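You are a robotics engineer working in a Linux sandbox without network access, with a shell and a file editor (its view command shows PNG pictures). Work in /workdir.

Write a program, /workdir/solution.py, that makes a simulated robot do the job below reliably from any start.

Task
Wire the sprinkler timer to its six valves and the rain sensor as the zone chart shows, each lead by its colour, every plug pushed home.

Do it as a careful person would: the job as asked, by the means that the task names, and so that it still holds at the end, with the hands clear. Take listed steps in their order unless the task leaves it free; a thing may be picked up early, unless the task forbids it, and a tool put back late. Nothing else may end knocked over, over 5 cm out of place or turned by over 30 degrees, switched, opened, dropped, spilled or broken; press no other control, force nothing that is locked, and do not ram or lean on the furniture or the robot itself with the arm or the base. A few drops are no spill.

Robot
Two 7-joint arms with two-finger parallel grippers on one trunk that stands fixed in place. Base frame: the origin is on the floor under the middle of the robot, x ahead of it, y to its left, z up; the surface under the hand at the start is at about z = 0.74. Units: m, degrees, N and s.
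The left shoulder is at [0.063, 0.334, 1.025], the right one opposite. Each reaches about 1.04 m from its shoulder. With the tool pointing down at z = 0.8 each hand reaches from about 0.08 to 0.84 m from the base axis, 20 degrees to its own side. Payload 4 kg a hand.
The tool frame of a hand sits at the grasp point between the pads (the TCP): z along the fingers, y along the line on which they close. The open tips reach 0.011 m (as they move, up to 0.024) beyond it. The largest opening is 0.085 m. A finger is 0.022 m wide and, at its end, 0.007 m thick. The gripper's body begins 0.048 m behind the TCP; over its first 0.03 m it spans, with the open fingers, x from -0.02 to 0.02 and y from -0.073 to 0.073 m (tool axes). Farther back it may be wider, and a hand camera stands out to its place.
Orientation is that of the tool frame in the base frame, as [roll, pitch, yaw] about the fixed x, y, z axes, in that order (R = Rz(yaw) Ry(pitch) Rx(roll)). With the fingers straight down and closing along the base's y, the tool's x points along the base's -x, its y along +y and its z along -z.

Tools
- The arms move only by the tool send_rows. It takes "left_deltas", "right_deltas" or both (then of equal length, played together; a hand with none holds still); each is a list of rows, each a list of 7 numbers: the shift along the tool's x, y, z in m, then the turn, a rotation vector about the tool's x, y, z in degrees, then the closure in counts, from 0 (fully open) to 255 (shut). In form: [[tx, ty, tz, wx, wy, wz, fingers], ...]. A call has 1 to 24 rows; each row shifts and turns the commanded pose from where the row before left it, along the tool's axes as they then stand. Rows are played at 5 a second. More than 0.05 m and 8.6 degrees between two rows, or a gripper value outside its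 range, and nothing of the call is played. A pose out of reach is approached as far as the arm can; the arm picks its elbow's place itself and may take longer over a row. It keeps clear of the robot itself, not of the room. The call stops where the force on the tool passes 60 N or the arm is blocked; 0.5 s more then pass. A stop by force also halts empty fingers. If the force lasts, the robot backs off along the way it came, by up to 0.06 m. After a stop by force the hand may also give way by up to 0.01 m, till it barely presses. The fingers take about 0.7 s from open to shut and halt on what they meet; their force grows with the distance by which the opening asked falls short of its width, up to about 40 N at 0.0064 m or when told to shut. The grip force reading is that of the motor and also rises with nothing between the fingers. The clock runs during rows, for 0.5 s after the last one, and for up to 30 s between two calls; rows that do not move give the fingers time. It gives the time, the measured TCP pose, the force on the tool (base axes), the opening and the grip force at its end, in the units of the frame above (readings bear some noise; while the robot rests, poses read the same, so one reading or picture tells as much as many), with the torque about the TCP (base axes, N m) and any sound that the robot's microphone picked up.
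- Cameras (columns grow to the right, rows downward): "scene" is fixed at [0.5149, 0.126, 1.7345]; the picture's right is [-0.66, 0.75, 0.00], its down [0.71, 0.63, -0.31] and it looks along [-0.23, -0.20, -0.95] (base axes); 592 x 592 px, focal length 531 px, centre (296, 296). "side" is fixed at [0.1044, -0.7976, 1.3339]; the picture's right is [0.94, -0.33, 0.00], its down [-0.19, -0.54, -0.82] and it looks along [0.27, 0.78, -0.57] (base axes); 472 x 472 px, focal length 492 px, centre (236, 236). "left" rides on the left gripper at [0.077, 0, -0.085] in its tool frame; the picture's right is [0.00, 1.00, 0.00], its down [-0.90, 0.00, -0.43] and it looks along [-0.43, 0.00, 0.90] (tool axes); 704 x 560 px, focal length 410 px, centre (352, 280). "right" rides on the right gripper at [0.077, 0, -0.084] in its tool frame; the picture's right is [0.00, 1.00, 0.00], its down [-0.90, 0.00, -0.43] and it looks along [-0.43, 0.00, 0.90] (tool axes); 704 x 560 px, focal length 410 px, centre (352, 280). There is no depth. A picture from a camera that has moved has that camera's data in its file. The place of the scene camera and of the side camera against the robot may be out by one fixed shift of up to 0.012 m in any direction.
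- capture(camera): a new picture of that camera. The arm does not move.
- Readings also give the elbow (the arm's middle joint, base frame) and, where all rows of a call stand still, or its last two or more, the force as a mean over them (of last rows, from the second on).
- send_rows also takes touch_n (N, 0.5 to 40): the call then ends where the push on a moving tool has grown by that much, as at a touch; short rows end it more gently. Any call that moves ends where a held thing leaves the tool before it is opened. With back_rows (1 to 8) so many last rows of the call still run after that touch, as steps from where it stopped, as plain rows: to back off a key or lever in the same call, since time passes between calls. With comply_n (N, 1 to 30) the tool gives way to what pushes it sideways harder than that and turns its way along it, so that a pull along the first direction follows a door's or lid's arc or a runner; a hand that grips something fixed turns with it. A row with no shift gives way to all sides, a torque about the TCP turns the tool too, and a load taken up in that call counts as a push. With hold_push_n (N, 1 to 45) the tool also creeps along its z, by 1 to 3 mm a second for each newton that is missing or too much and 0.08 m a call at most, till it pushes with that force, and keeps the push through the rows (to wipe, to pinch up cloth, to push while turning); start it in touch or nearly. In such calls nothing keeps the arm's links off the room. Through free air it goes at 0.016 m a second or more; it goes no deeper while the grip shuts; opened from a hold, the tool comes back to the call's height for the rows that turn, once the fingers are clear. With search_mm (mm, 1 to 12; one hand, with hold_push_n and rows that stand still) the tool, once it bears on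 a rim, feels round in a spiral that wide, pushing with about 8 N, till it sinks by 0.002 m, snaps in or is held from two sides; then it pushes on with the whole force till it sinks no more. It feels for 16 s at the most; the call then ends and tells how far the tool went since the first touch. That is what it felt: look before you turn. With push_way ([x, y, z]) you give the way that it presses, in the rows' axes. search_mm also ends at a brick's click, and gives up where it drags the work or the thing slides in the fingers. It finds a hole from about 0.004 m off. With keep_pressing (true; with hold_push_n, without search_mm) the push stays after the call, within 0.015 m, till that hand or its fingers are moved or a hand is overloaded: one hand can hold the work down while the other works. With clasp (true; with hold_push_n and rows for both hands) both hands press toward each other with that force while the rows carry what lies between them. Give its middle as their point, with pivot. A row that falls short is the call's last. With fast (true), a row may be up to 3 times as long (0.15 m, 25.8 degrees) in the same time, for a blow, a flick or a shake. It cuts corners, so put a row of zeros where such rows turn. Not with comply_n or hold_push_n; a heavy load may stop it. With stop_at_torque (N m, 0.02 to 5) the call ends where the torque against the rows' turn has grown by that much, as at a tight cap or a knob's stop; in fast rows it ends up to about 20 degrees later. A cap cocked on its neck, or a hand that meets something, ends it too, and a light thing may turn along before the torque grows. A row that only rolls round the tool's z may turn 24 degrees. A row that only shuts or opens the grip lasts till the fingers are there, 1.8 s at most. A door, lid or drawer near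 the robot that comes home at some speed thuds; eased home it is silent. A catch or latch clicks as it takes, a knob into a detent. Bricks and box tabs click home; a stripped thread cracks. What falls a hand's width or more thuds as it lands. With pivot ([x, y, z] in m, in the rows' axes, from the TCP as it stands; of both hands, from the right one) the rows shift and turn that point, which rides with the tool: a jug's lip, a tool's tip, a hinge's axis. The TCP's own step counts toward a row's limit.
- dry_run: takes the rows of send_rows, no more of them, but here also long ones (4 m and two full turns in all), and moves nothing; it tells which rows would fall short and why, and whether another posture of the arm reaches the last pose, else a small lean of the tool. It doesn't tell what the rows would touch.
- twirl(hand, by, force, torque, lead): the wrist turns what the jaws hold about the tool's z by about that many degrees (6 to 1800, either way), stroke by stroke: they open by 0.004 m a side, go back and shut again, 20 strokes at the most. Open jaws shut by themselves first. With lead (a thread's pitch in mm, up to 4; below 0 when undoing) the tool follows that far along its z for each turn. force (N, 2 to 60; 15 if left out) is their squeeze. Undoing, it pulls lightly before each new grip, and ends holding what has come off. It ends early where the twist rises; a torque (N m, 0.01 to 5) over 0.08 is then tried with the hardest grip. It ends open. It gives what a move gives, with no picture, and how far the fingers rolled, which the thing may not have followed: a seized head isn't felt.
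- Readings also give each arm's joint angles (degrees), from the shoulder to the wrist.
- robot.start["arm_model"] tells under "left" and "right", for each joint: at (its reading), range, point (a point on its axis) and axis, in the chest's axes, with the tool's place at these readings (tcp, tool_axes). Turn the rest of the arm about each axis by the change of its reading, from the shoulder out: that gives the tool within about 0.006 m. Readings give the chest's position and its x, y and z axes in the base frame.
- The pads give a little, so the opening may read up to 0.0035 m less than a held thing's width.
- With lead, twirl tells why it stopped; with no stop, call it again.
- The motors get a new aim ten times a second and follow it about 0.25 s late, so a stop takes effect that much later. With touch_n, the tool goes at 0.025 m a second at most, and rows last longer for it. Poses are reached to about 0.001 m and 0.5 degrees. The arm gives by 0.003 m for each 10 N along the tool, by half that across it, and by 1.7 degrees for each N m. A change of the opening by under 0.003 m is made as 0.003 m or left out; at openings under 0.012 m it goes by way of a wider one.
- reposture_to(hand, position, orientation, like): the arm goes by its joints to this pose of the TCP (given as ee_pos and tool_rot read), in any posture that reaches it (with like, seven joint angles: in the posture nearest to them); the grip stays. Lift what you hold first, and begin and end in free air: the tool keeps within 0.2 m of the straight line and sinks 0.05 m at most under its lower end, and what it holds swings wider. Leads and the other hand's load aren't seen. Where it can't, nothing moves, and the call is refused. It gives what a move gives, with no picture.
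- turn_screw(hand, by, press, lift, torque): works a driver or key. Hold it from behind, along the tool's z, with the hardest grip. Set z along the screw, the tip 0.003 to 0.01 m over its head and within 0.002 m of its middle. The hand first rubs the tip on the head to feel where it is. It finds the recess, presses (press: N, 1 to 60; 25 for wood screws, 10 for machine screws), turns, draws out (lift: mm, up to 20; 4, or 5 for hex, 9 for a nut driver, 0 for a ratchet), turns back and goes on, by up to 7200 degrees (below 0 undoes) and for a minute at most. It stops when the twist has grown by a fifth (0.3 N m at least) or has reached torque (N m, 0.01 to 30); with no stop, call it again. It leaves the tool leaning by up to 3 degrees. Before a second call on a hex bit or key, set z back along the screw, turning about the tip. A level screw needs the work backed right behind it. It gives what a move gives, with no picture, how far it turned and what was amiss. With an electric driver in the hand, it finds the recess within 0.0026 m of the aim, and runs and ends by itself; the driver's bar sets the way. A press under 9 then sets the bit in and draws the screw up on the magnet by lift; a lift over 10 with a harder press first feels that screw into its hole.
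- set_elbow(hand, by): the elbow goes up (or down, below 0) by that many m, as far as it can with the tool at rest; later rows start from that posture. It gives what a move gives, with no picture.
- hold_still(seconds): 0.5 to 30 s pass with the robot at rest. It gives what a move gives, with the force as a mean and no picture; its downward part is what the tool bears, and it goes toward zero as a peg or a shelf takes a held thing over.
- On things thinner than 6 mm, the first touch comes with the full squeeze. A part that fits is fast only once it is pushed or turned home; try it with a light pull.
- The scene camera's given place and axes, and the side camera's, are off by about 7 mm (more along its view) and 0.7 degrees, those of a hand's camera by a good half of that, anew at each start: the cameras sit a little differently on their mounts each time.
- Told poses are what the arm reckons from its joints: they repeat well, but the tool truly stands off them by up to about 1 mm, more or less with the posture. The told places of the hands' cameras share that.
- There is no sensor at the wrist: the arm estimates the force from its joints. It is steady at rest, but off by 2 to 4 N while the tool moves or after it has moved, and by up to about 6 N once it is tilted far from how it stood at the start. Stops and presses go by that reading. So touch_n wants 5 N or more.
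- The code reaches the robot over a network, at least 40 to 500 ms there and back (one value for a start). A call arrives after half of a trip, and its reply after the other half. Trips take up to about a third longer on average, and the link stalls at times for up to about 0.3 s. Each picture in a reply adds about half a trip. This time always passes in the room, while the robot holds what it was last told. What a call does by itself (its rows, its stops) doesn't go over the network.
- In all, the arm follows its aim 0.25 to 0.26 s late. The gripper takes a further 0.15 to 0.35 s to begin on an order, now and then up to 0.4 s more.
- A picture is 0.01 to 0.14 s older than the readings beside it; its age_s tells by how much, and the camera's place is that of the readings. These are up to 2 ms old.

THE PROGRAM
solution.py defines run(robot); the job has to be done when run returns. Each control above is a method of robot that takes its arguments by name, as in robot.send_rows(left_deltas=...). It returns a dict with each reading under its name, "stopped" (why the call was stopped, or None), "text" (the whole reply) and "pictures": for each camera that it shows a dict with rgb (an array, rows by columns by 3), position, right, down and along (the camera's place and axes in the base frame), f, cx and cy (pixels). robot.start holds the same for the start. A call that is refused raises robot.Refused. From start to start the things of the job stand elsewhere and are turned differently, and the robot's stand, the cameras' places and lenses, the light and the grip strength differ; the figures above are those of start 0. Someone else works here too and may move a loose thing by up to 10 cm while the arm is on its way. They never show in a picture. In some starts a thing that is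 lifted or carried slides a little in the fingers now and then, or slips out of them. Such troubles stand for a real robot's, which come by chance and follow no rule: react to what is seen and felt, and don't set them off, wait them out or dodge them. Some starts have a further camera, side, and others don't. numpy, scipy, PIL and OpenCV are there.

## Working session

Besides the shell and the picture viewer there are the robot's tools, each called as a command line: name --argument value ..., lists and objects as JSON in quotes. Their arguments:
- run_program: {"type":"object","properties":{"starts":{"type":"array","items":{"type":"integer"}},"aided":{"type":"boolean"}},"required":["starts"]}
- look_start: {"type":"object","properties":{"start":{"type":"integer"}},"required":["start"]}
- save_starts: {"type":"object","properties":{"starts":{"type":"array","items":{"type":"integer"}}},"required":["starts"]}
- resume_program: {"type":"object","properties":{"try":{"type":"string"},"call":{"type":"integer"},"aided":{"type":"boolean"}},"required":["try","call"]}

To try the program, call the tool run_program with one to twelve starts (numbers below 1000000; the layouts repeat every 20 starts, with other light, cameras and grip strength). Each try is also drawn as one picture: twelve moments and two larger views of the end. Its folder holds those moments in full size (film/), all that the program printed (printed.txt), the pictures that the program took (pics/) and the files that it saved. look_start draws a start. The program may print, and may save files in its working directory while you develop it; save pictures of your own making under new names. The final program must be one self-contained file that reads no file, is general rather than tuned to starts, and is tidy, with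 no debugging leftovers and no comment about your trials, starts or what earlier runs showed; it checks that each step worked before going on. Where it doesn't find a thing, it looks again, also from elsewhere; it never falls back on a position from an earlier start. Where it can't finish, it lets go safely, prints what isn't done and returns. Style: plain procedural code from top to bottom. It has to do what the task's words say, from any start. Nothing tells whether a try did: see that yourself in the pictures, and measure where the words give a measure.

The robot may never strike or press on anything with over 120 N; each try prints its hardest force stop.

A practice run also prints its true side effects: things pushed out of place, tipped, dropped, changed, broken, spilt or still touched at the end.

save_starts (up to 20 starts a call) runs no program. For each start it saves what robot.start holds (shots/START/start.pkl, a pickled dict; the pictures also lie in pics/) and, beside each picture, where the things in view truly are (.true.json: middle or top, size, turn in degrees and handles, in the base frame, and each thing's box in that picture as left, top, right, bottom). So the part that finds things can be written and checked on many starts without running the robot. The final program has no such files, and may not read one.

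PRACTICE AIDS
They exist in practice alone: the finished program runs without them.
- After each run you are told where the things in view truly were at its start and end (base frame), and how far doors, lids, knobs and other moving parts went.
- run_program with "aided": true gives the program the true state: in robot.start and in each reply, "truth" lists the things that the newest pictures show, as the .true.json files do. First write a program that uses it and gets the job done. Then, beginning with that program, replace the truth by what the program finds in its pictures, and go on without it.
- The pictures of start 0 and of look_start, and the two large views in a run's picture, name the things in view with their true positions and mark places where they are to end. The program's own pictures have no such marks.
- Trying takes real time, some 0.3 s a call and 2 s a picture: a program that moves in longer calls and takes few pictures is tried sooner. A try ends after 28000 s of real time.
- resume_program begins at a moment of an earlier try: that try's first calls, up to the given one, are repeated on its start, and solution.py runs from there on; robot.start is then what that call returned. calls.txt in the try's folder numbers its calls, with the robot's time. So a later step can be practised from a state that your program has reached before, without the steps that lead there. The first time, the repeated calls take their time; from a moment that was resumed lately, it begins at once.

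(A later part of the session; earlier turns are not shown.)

View /workdir/tmp/m_scene_0.png

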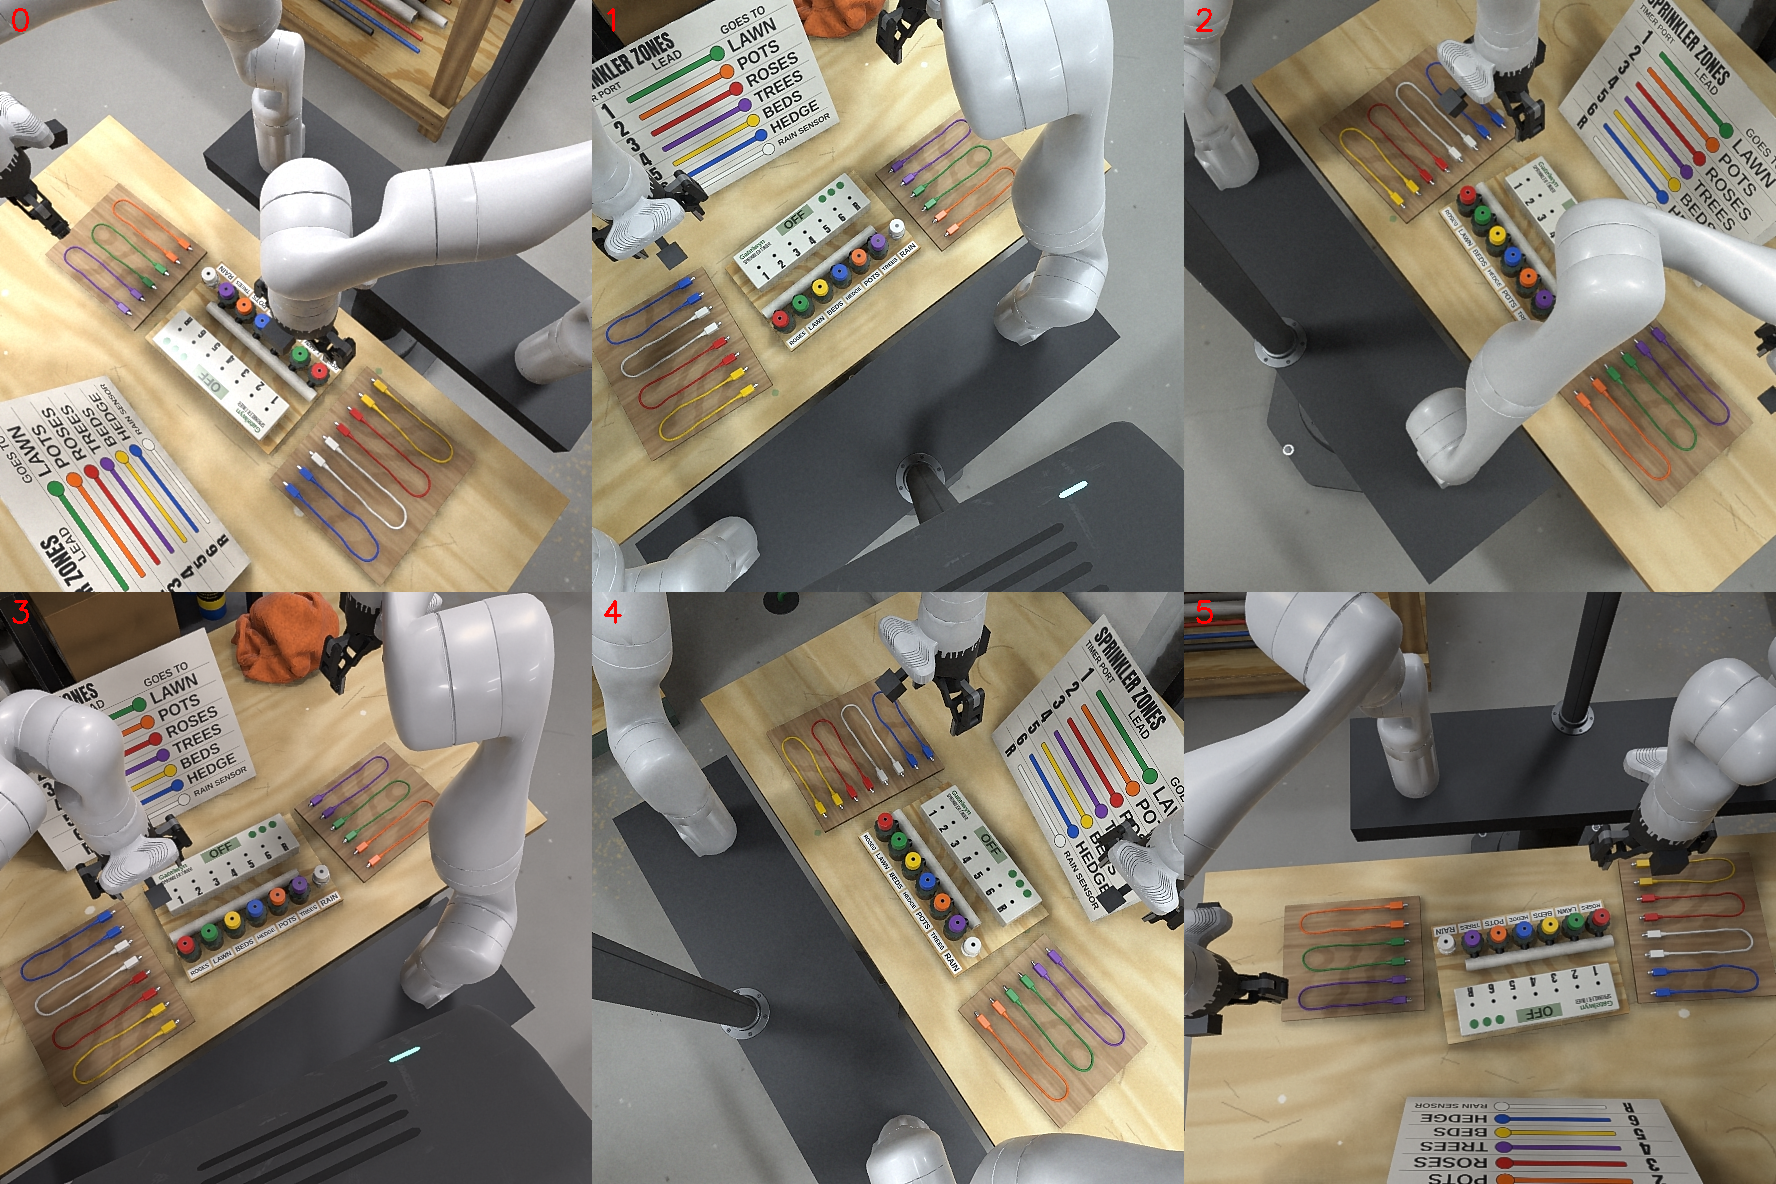

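View /workdir/tmp/m_scene_6.png

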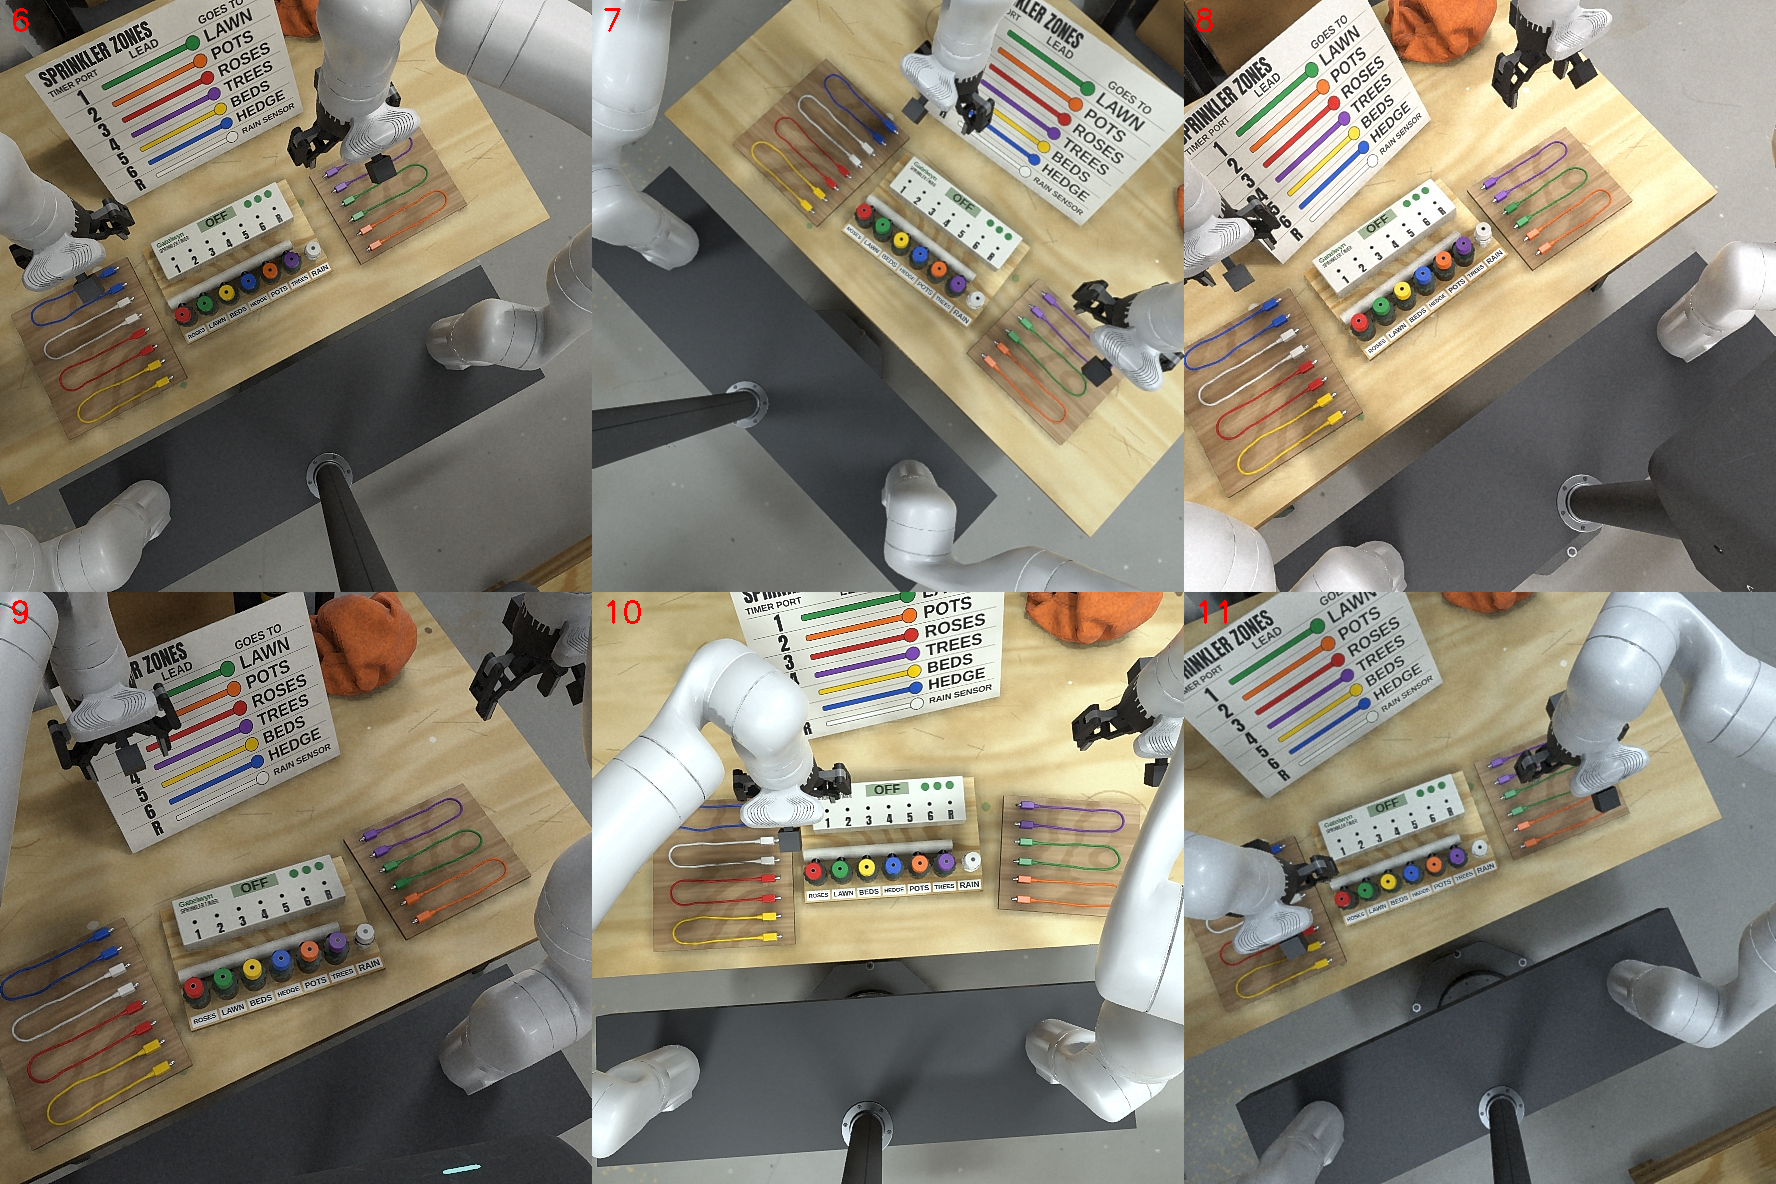

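View /workdir/tmp/m_scene_12.png

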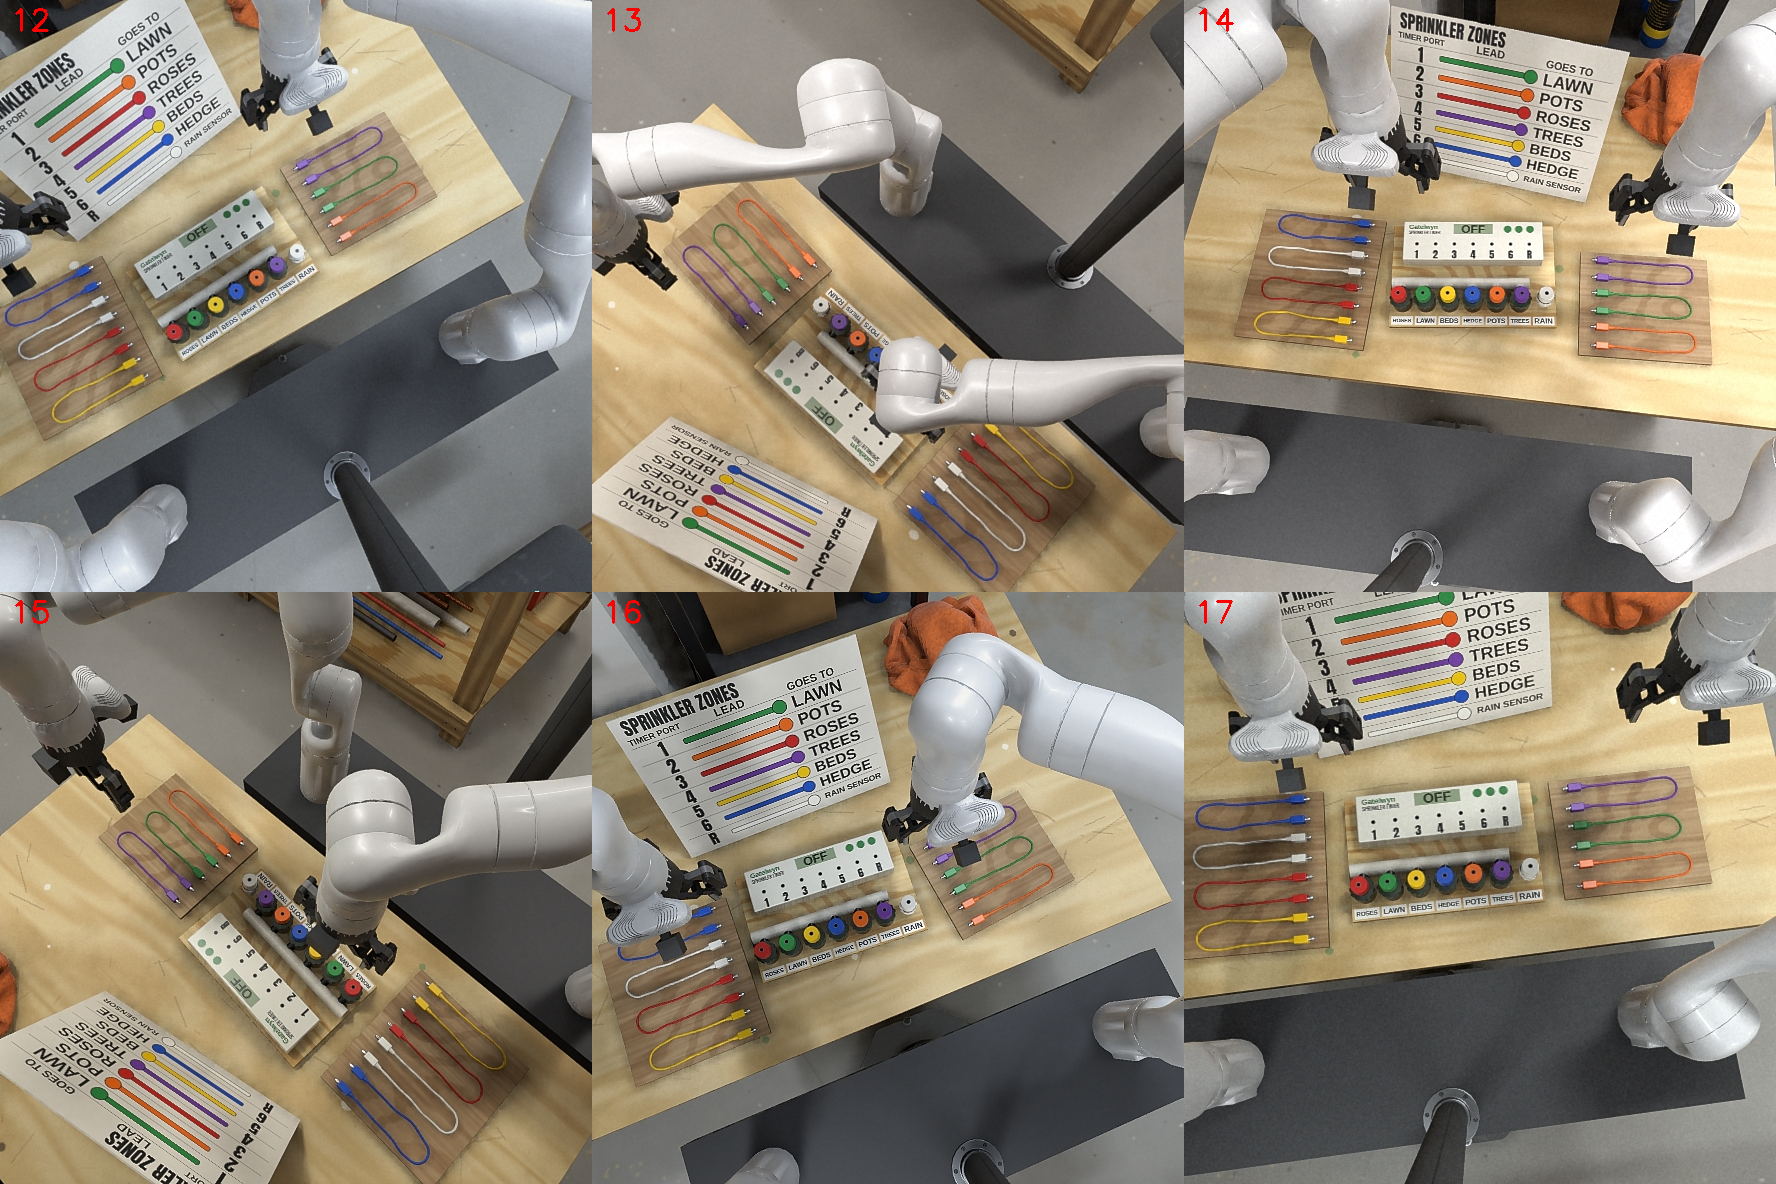

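View /workdir/tmp/m_left_0.png

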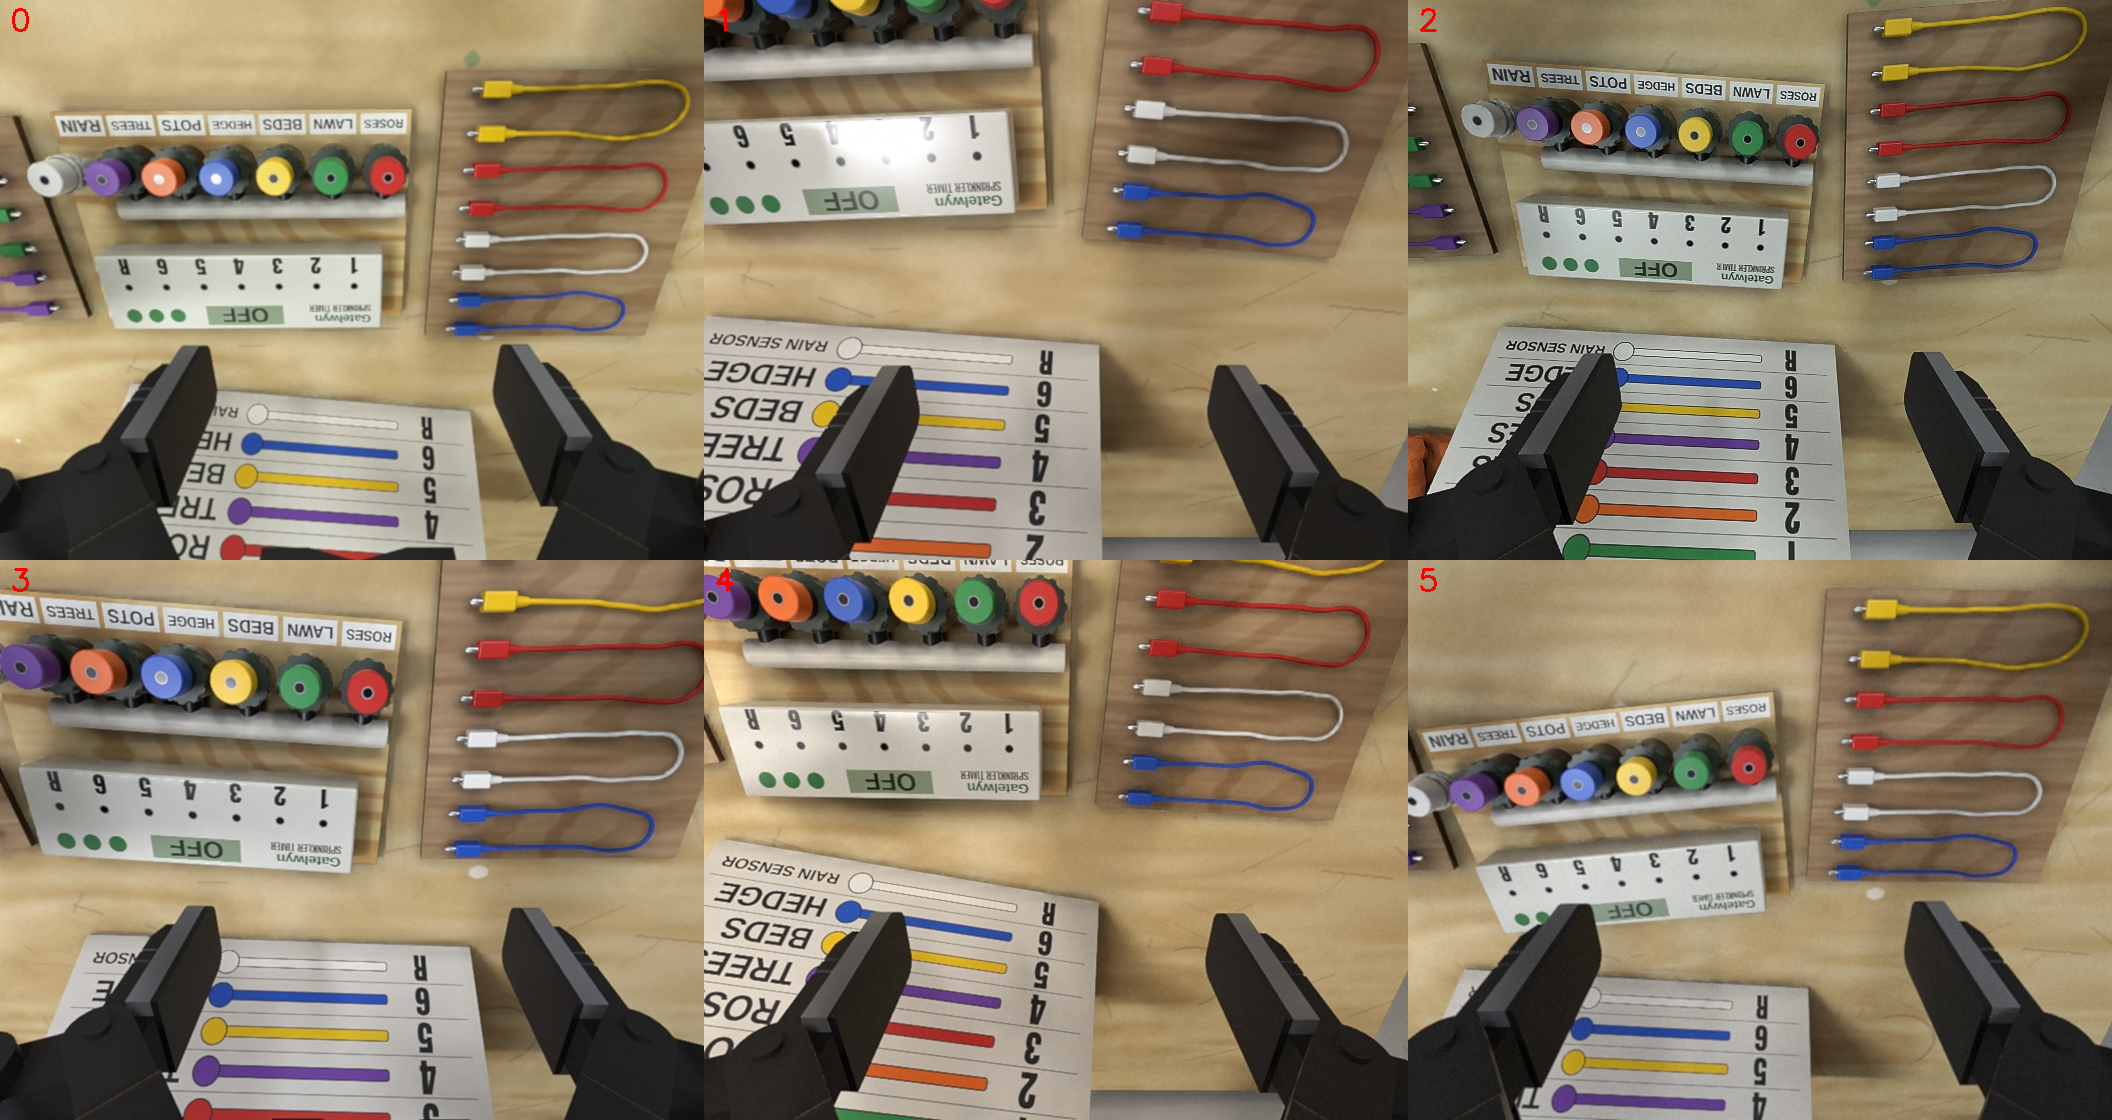

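```bash
cd /workdir; cat > lib0.py <<'EOF'
import time, pickle
import numpy as np, cv2
from scipy.spatial.transform import Rotation as Rot, Slerp

def rot_of(rpy): return Rot.from_euler('xyz', rpy, degrees=True).as_matrix()
def pose(r, h): return np.array(r[h+'_ee_pos'], float), rot_of(r[h+'_tool_rot'])
def unit(v): v=np.asarray(v,float); return v/np.linalg.norm(v)
def frame(z, x):
    z=unit(z); x=unit(np.asarray(x,float)-np.dot(x,z)*z); return np.column_stack([x,np.cross(z,x),z])
def rows_to(p0,R0,p1,R1,g,step=0.04,ang=8.0):
    rv=Rot.from_matrix(R0.T@R1).as_rotvec()
    n=max(1,int(np.ceil(max(np.linalg.norm(p1-p0)/step,np.degrees(np.linalg.norm(rv))/ang))))
    out=[];R=R0
    for i in range(n):
        out.append([*(R.T@(p1-p0)/n),*np.degrees(rv/n),g]); R=R@Rot.from_rotvec(rv/n).as_matrix()
    return [[float(v) for v in r] for r in out]
S={}
def show(r,h):
    print(' ',r['time_s'],h,r[h+'_ee_pos'],r[h+'_tool_rot'],'F',r[h+'_contact_force'],'T',r[h+'_wrist_torque'],'w',r[h+'_width'],r[h+'_gripper_force'],'q',r[h+'_joint angles'],r['stopped'],list(r.get('pictures',{})))
def go(robot,h,p,R=None,g=None,step=0.04,ang=8.0,**kw):
    p0,R0=pose(S['r'],h)
    if R is None: R=R0
    if g is None: g=S.get('g'+h,0)
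    S['g'+h]=g
    rows=rows_to(p0,R0,np.array(p,float),R,g,step,ang)
    for i in range(0,len(rows),24):
        t=time.time()
        S['r']=robot.send_rows(**{h+'_deltas':rows[i:i+24]},**kw)
    show(S['r'],h)
    return S['r']
EOF
cat > e1.py <<'EOF'
def run(robot):
    S['r']=robot.start
    print([m for m in dir(robot) if not m.startswith('_')])
    D=frame([0,0,-1],[-1,0,0])
    r=go(robot,'left',[0.45,-0.09,1.0],D)
    print(r['text']); print(r.keys())
    r=robot.capture(camera='left'); print(r['text']); print(r.keys())
    go(robot,'left',[0.42,-0.02,0.90],D); robot.capture(camera='left')
    go(robot,'left',[0.42,-0.16,0.90],D); robot.capture(camera='left')
    go(robot,'left',[0.50,-0.09,0.88],D); robot.capture(camera='left')
    go(robot,'left',[0.43,0.15,0.88],D)
    go(robot,'left',[0.43,0.15,0.79],D); robot.capture(camera='left')
    go(robot,'left',[0.43,0.15,0.92],D)
    R=frame([0,-1,-1],[0,-1,1])
    go(robot,'left',[0.405,0.15,0.90],R); robot.capture(camera='left')
    go(robot,'left',[0.405,0.14,0.80],R); robot.capture(camera='left'); robot.capture(camera='side'); robot.capture(camera='scene')
    go(robot,'left',[0.405,0.14,0.90],R,g=255); robot.capture(camera='left')
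    R=frame([0,1,-0.3],[0,0,1])
    r=go(robot,'right',[0.45,-0.30,0.90],R); robot.capture(camera='right')
EOF
cat lib0.py e1.py > solution.py
```

```text
(no output)
```

run_program --starts '[0]' --aided true

```text
start 0: the program ran to its end; ended at 29 s after 22 calls; force stops 0; side effects: none; picture: runs/002_start0/film.png
truly, at the start (base frame, m): orange lead middle [0.365, -0.431, 0.752]; orange plug middle [0.342, -0.331, 0.755], turned -159.0 degrees; orange plug middle [0.378, -0.33, 0.755], turned -51.0 degrees; yellow lead middle [0.319, 0.238, 0.752]; yellow plug middle [0.301, 0.138, 0.755], turned -106.0 degrees; yellow plug middle [0.337, 0.138, 0.755], turned -66.0 degrees; red lead middle [0.387, 0.239, 0.752]; red plug middle [0.369, 0.138, 0.755], turned -49.0 degrees; red plug middle [0.405, 0.138, 0.755], turned -82.0 degrees; white lead middle [0.454, 0.239, 0.752]; white plug middle [0.437, 0.138, 0.755], turned -72.0 degrees; white plug middle [0.473, 0.139, 0.755], turned -30.0 degrees; green lead middle [0.433, -0.427, 0.752]; green plug middle [0.41, -0.328, 0.755], turned -74.0 degrees; green plug middle [0.446, -0.326, 0.755], turned 5.0 degrees; blue lead middle [0.523, 0.239, 0.752]
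truly, at the end (base frame, m): orange lead middle [0.365, -0.431, 0.752]; orange plug middle [0.342, -0.331, 0.755], turned -159.0 degrees; orange plug middle [0.378, -0.33, 0.755], turned -51.0 degrees; yellow lead middle [0.319, 0.238, 0.752]; yellow plug middle [0.301, 0.138, 0.755], turned -106.0 degrees; yellow plug middle [0.337, 0.138, 0.755], turned -66.0 degrees; red lead middle [0.387, 0.239, 0.752]; red plug middle [0.369, 0.138, 0.755], turned -49.0 degrees; red plug middle [0.405, 0.138, 0.755], turned -82.0 degrees; white lead middle [0.454, 0.239, 0.752]; white plug middle [0.437, 0.138, 0.755], turned -72.0 degrees; white plug middle [0.473, 0.139, 0.755], turned -30.0 degrees; green lead middle [0.433, -0.427, 0.752]; green plug middle [0.41, -0.328, 0.755], turned -74.0 degrees; green plug middle [0.446, -0.326, 0.755], turned 5.0 degrees; blue lead middle [0.523, 0.239, 0.752]
.0851
right_gripper_force: 0.2
right_joint angles: [29.6, 23.5, 55.6, 86.1, -19.5, 80.6, -153.0]
right_elbow: [0.2139, -0.2519, 1.4089]
left joints allow a turn about the tool's z of: [50.0, -340.0]
chest position: [-0.0002, -0.0002, 1.0249]
chest axes: [[1.0, -0.0001, 0.0], [0.0001, 1.0, 0.0], [0.0, 0.0, 1.0]]
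dict_keys(['stopped', 'text', 'time_s', 'left_ee_pos', 'left_tool_rot', 'left_contact_force', 'left_wrist_torque', 'left_width', 'left_gripper_force', 'left_joint angles', 'left_elbow', 'right_ee_pos', 'right_tool_rot', 'right_contact_force', 'right_wrist_torque', 'right_width', 'right_gripper_force', 'right_joint angles', 'right_elbow', "left joints allow a turn about the tool's z of", 'chest position', 'chest axes', 'truth', 'pictures'])
taken
dict_keys(['stopped', 'text', 'taken', 'truth', 'pictures'])
  3.8 left [0.4196, -0.0203, 0.9008] [-179.8, 0.1, 180.0] F [-0.1, 0.4, -0.9] T [0.0, 0.28, -0.12] w 0.0851 0.1 q [39.8, 34.0, -6.8, 87.7, 4.4, 58.3, 132.2] None []
  6.2 left [0.4197, -0.1607, 0.8989] [179.7, -0.1, -179.9] F [0.0, 2.0, -1.0] T [-0.12, 0.14, -0.1] w 0.0851 0.0 q [51.2, 48.0, -5.5, 60.5, 4.4, 71.9, 123.6] None []
  8.8 left [0.5003, -0.0903, 0.8798] [179.9, -0.1, -179.9] F [0.4, 2.0, -1.7] T [-0.18, 0.2, -0.14] w 0.0851 0.1 q [40.6, 49.0, -6.5, 62.3, 5.3, 69.1, 133.2] None []
  12.5 left [0.4316, 0.1504, 0.8789] [-179.9, 0.1, -180.0] F [0.0, 0.7, -1.1] T [-0.24, 0.07, 0.03] w 0.0851 0.1 q [19.8, 26.2, -8.0, 107.3, 4.7, 46.7, 149.9] None []
  14.1 left [0.4292, 0.1495, 0.79] [-179.9, 0.1, -180.0] F [1.4, 0.5, -0.5] T [-0.15, 0.37, -0.06] w 0.0851 0.2 q [21.3, 35.9, -6.3, 112.5, 6.9, 31.8, 147.7] None []
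  16.3 left [0.4303, 0.1504, 0.9211] [-179.8, 0.2, -180.0] F [1.2, 0.8, -1.4] T [-0.03, 0.38, 0.02] w 0.0851 0.2 q [20.1, 22.1, -7.4, 104.1, 3.4, 53.7, 151.0] None []
  19.9 left [0.4059, 0.15, 0.8992] [179.1, -44.8, -89.4] F [0.1, 0.8, 1.2] T [0.14, 0.15, -0.17] w 0.0851 0.0 q [-11.2, 28.7, -6.3, 122.9, -57.3, 51.8, 141.4] None []
  22.0 left [0.4043, 0.1402, 0.8001] [-179.5, -45.3, -90.7] F [-1.0, 0.4, 0.3] T [0.21, 0.02, 0.33] w 0.0851 0.1 q [-12.3, 44.7, -9.8, 126.0, -72.3, 40.5, 164.5] None []
  24.9 left [0.4055, 0.1403, 0.9004] [179.9, -44.7, -89.7] F [0.2, 0.3, -1.9] T [-0.21, 0.07, -0.04] w 0.0 10.7 q [-10.3, 28.2, -7.2, 123.6, -58.9, 50.3, 141.5] None []
  28.4 right [0.4586, -0.3212, 0.9346] [159.5, -54.8, 128.0] F [-1.8, -2.0, 1.7] T [0.04, -0.06, -0.22] w 0.0851 0.1 q [1.9, 55.3, 54.5, 91.2, -59.2, 117.4, -175.5] None []
```

```bash
cd /workdir; ls runs/002_start0 runs/002_start0/pics; head -30 runs/002_start0/printed.txt; cat runs/002_start0/calls.txt | cut -c1-200; cat > mont.py <<'EOF'
import sys, numpy as np, cv2
out=sys.argv[1]; cols=int(sys.argv[2]); sc=float(sys.argv[3]); fs=sys.argv[4:]
ims=[]
for f in fs:
    im=cv2.imread(f); im=cv2.resize(im,None,fx=sc,fy=sc,interpolation=cv2.INTER_AREA if sc<1 else cv2.INTER_CUBIC)
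    cv2.putText(im,f.split('/')[-1][:-4],(5,15),0,0.5,(0,0,255),1); ims.append(im)
H=max(i.shape[0] for i in ims);W=max(i.shape[1] for i in ims)
rows=(len(ims)+cols-1)//cols
M=np.zeros((rows*H,cols*W,3),np.uint8)
for k,i in enumerate(ims): M[k//cols*H:k//cols*H+i.shape[0],k%cols*W:k%cols*W+i.shape[1]]=i
cv2.imwrite(out,M)
EOF
python3 mont.py tmp/a.png 3 1 $(ls runs/002_start0/pics/*.png | grep -v 000_ | head -6);python3 mont.py tmp/b.png 3 1 $(ls runs/002_start0/pics/*.png | grep -v 000_ | tail -n +7)
```

```text
runs/002_start0:
calls.txt
film
film.png
pics
printed.txt
solution.py

runs/002_start0/pics:
000_left.json
000_left.png
000_right.json
000_right.png
000_scene.json
000_scene.png
000_side.json
000_side.png
002_left.json
002_left.png
004_left.json
004_left.png
007_left.json
007_left.png
009_left.json
009_left.png
013_left.json
013_left.png
017_left.json
017_left.png
019_left.json
019_left.png
020_side.json
020_side.png
021_scene.json
021_scene.png
023_left.json
023_left.png
026_right.json
026_right.png
['Refused', 'start']
  1.7 left [0.4498, -0.0893, 0.999] [179.9, 0.0, 180.0] F [0.2, 1.9, -1.5] T [-0.38, 0.09, 0.12] w 0.0851 0.0 q [43.7, 38.8, -7.0, 59.7, 4.5, 81.8, 130.2] None []
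time_s: 1.7
left_ee_pos: [0.4498, -0.0893, 0.999]
left_tool_rot: [179.9, 0.0, 180.0]
left_contact_force: [0.2, 1.9, -1.5]
left_wrist_torque: [-0.38, 0.09, 0.12]
left_width: 0.0851
left_gripper_force: 0.0
left_joint angles: [43.7, 38.8, -7.0, 59.7, 4.5, 81.8, 130.2]
left_elbow: [0.2541, 0.152, 1.3531]
right_ee_pos: [0.4934, -0.3871, 1.0461]
right_tool_rot: [-180.0, 0.1, -180.0]
right_contact_force: [0.4, -0.7, 0.0]
right_wrist_torque: [0.08, 0.1, -0.06]
right_width: 0.0851
right_gripper_force: 0.2
right_joint angles: [29.6, 23.5, 55.6, 86.1, -19.5, 80.6, -153.0]
right_elbow: [0.2139, -0.2519, 1.4089]
left joints allow a turn about the tool's z of: [50.0, -340.0]
chest position: [-0.0002, -0.0002, 1.0249]
chest axes: [[1.0, -0.0001, 0.0], [0.0001, 1.0, 0.0], [0.0, 0.0, 1.0]]
dict_keys(['stopped', 'text', 'time_s', 'left_ee_pos', 'left_tool_rot', 'left_contact_force', 'left_wrist_torque', 'left_width', 'left_gripper_force', 'left_joint angles', 'left_elbow', 'right_ee_pos', 'right_tool_rot', 'right_contact_force', 'right_wrist_torque', 'right_width', 'right_gripper_force', 'right_joint angles', 'right_elbow', "left joints allow a turn about the tool's z of", 'chest position', 'chest axes', 'truth', 'pictures'])
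taken
dict_keys(['stopped', 'text', 'taken', 'truth', 'pictures'])
  3.8 left [0.4196, -0.0203, 0.9008] [-179.8, 0.1, 180.0] F [-0.1, 0.4, -0.9] T [0.0, 0.28, -0.12] w 0.0851 0.1 q [39.8, 34.0, -6.8, 87.7, 4.4, 58.3, 132.2] None []
  6.2 left [0.4197, -0.1607, 0.8989] [179.7, -0.1, -179.9] F [0.0, 2.0, -1.0] T [-0.12, 0.14, -0.1] w 0.0851 0.0 q [51.2, 48.0, -5.5, 60.5, 4.4, 71.9, 123.6] None []
  8.8 left [0.5003, -0.0903, 0.8798] [179.9, -0.1, -179.9] F [0.4, 2.0, -1.7] T [-0.18, 0.2, -0.14] w 0.0851 0.1 q [40.6, 49.0, -6.5, 62.3, 5.3, 69.1, 133.2] None []
  12.5 left [0.4316, 0.1504, 0.8789] [-179.9, 0.1, -180.0] F [0.0, 0.7, -1.1] T [-0.24, 0.07, 0.03] w 0.0851 0.1 q [19.8, 26.2, -8.0, 107.3, 4.7, 46.7, 149.9] None []
  14.1 left [0.4292, 0.1495, 0.79] [-179.9, 0.1, -180.0] F [1.4, 0.5, -0.5] T [-0.15, 0.37, -0.06] w 0.0851 0.2 q [21.3, 35.9, -6.3, 112.5, 6.9, 31.8, 147.7] None []
1 1.7 s send_rows
2 2.0 s capture
3 3.8 s send_rows
4 4.3 s capture
5 6.2 s send_rows
6 6.5 s capture
7 8.8 s send_rows
8 9.3 s capture
9 12.5 s send_rows
10 14.1 s send_rows
11 14.4 s capture
12 16.3 s send_rows
13 19.9 s send_rows
14 20.3 s capture
15 22.0 s send_rows
16 22.4 s capture
17 22.9 s capture
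18 23.4 s capture
19 24.9 s send_rows
20 25.3 s capture
21 28.4 s send_rows
22 28.8 s capture
```

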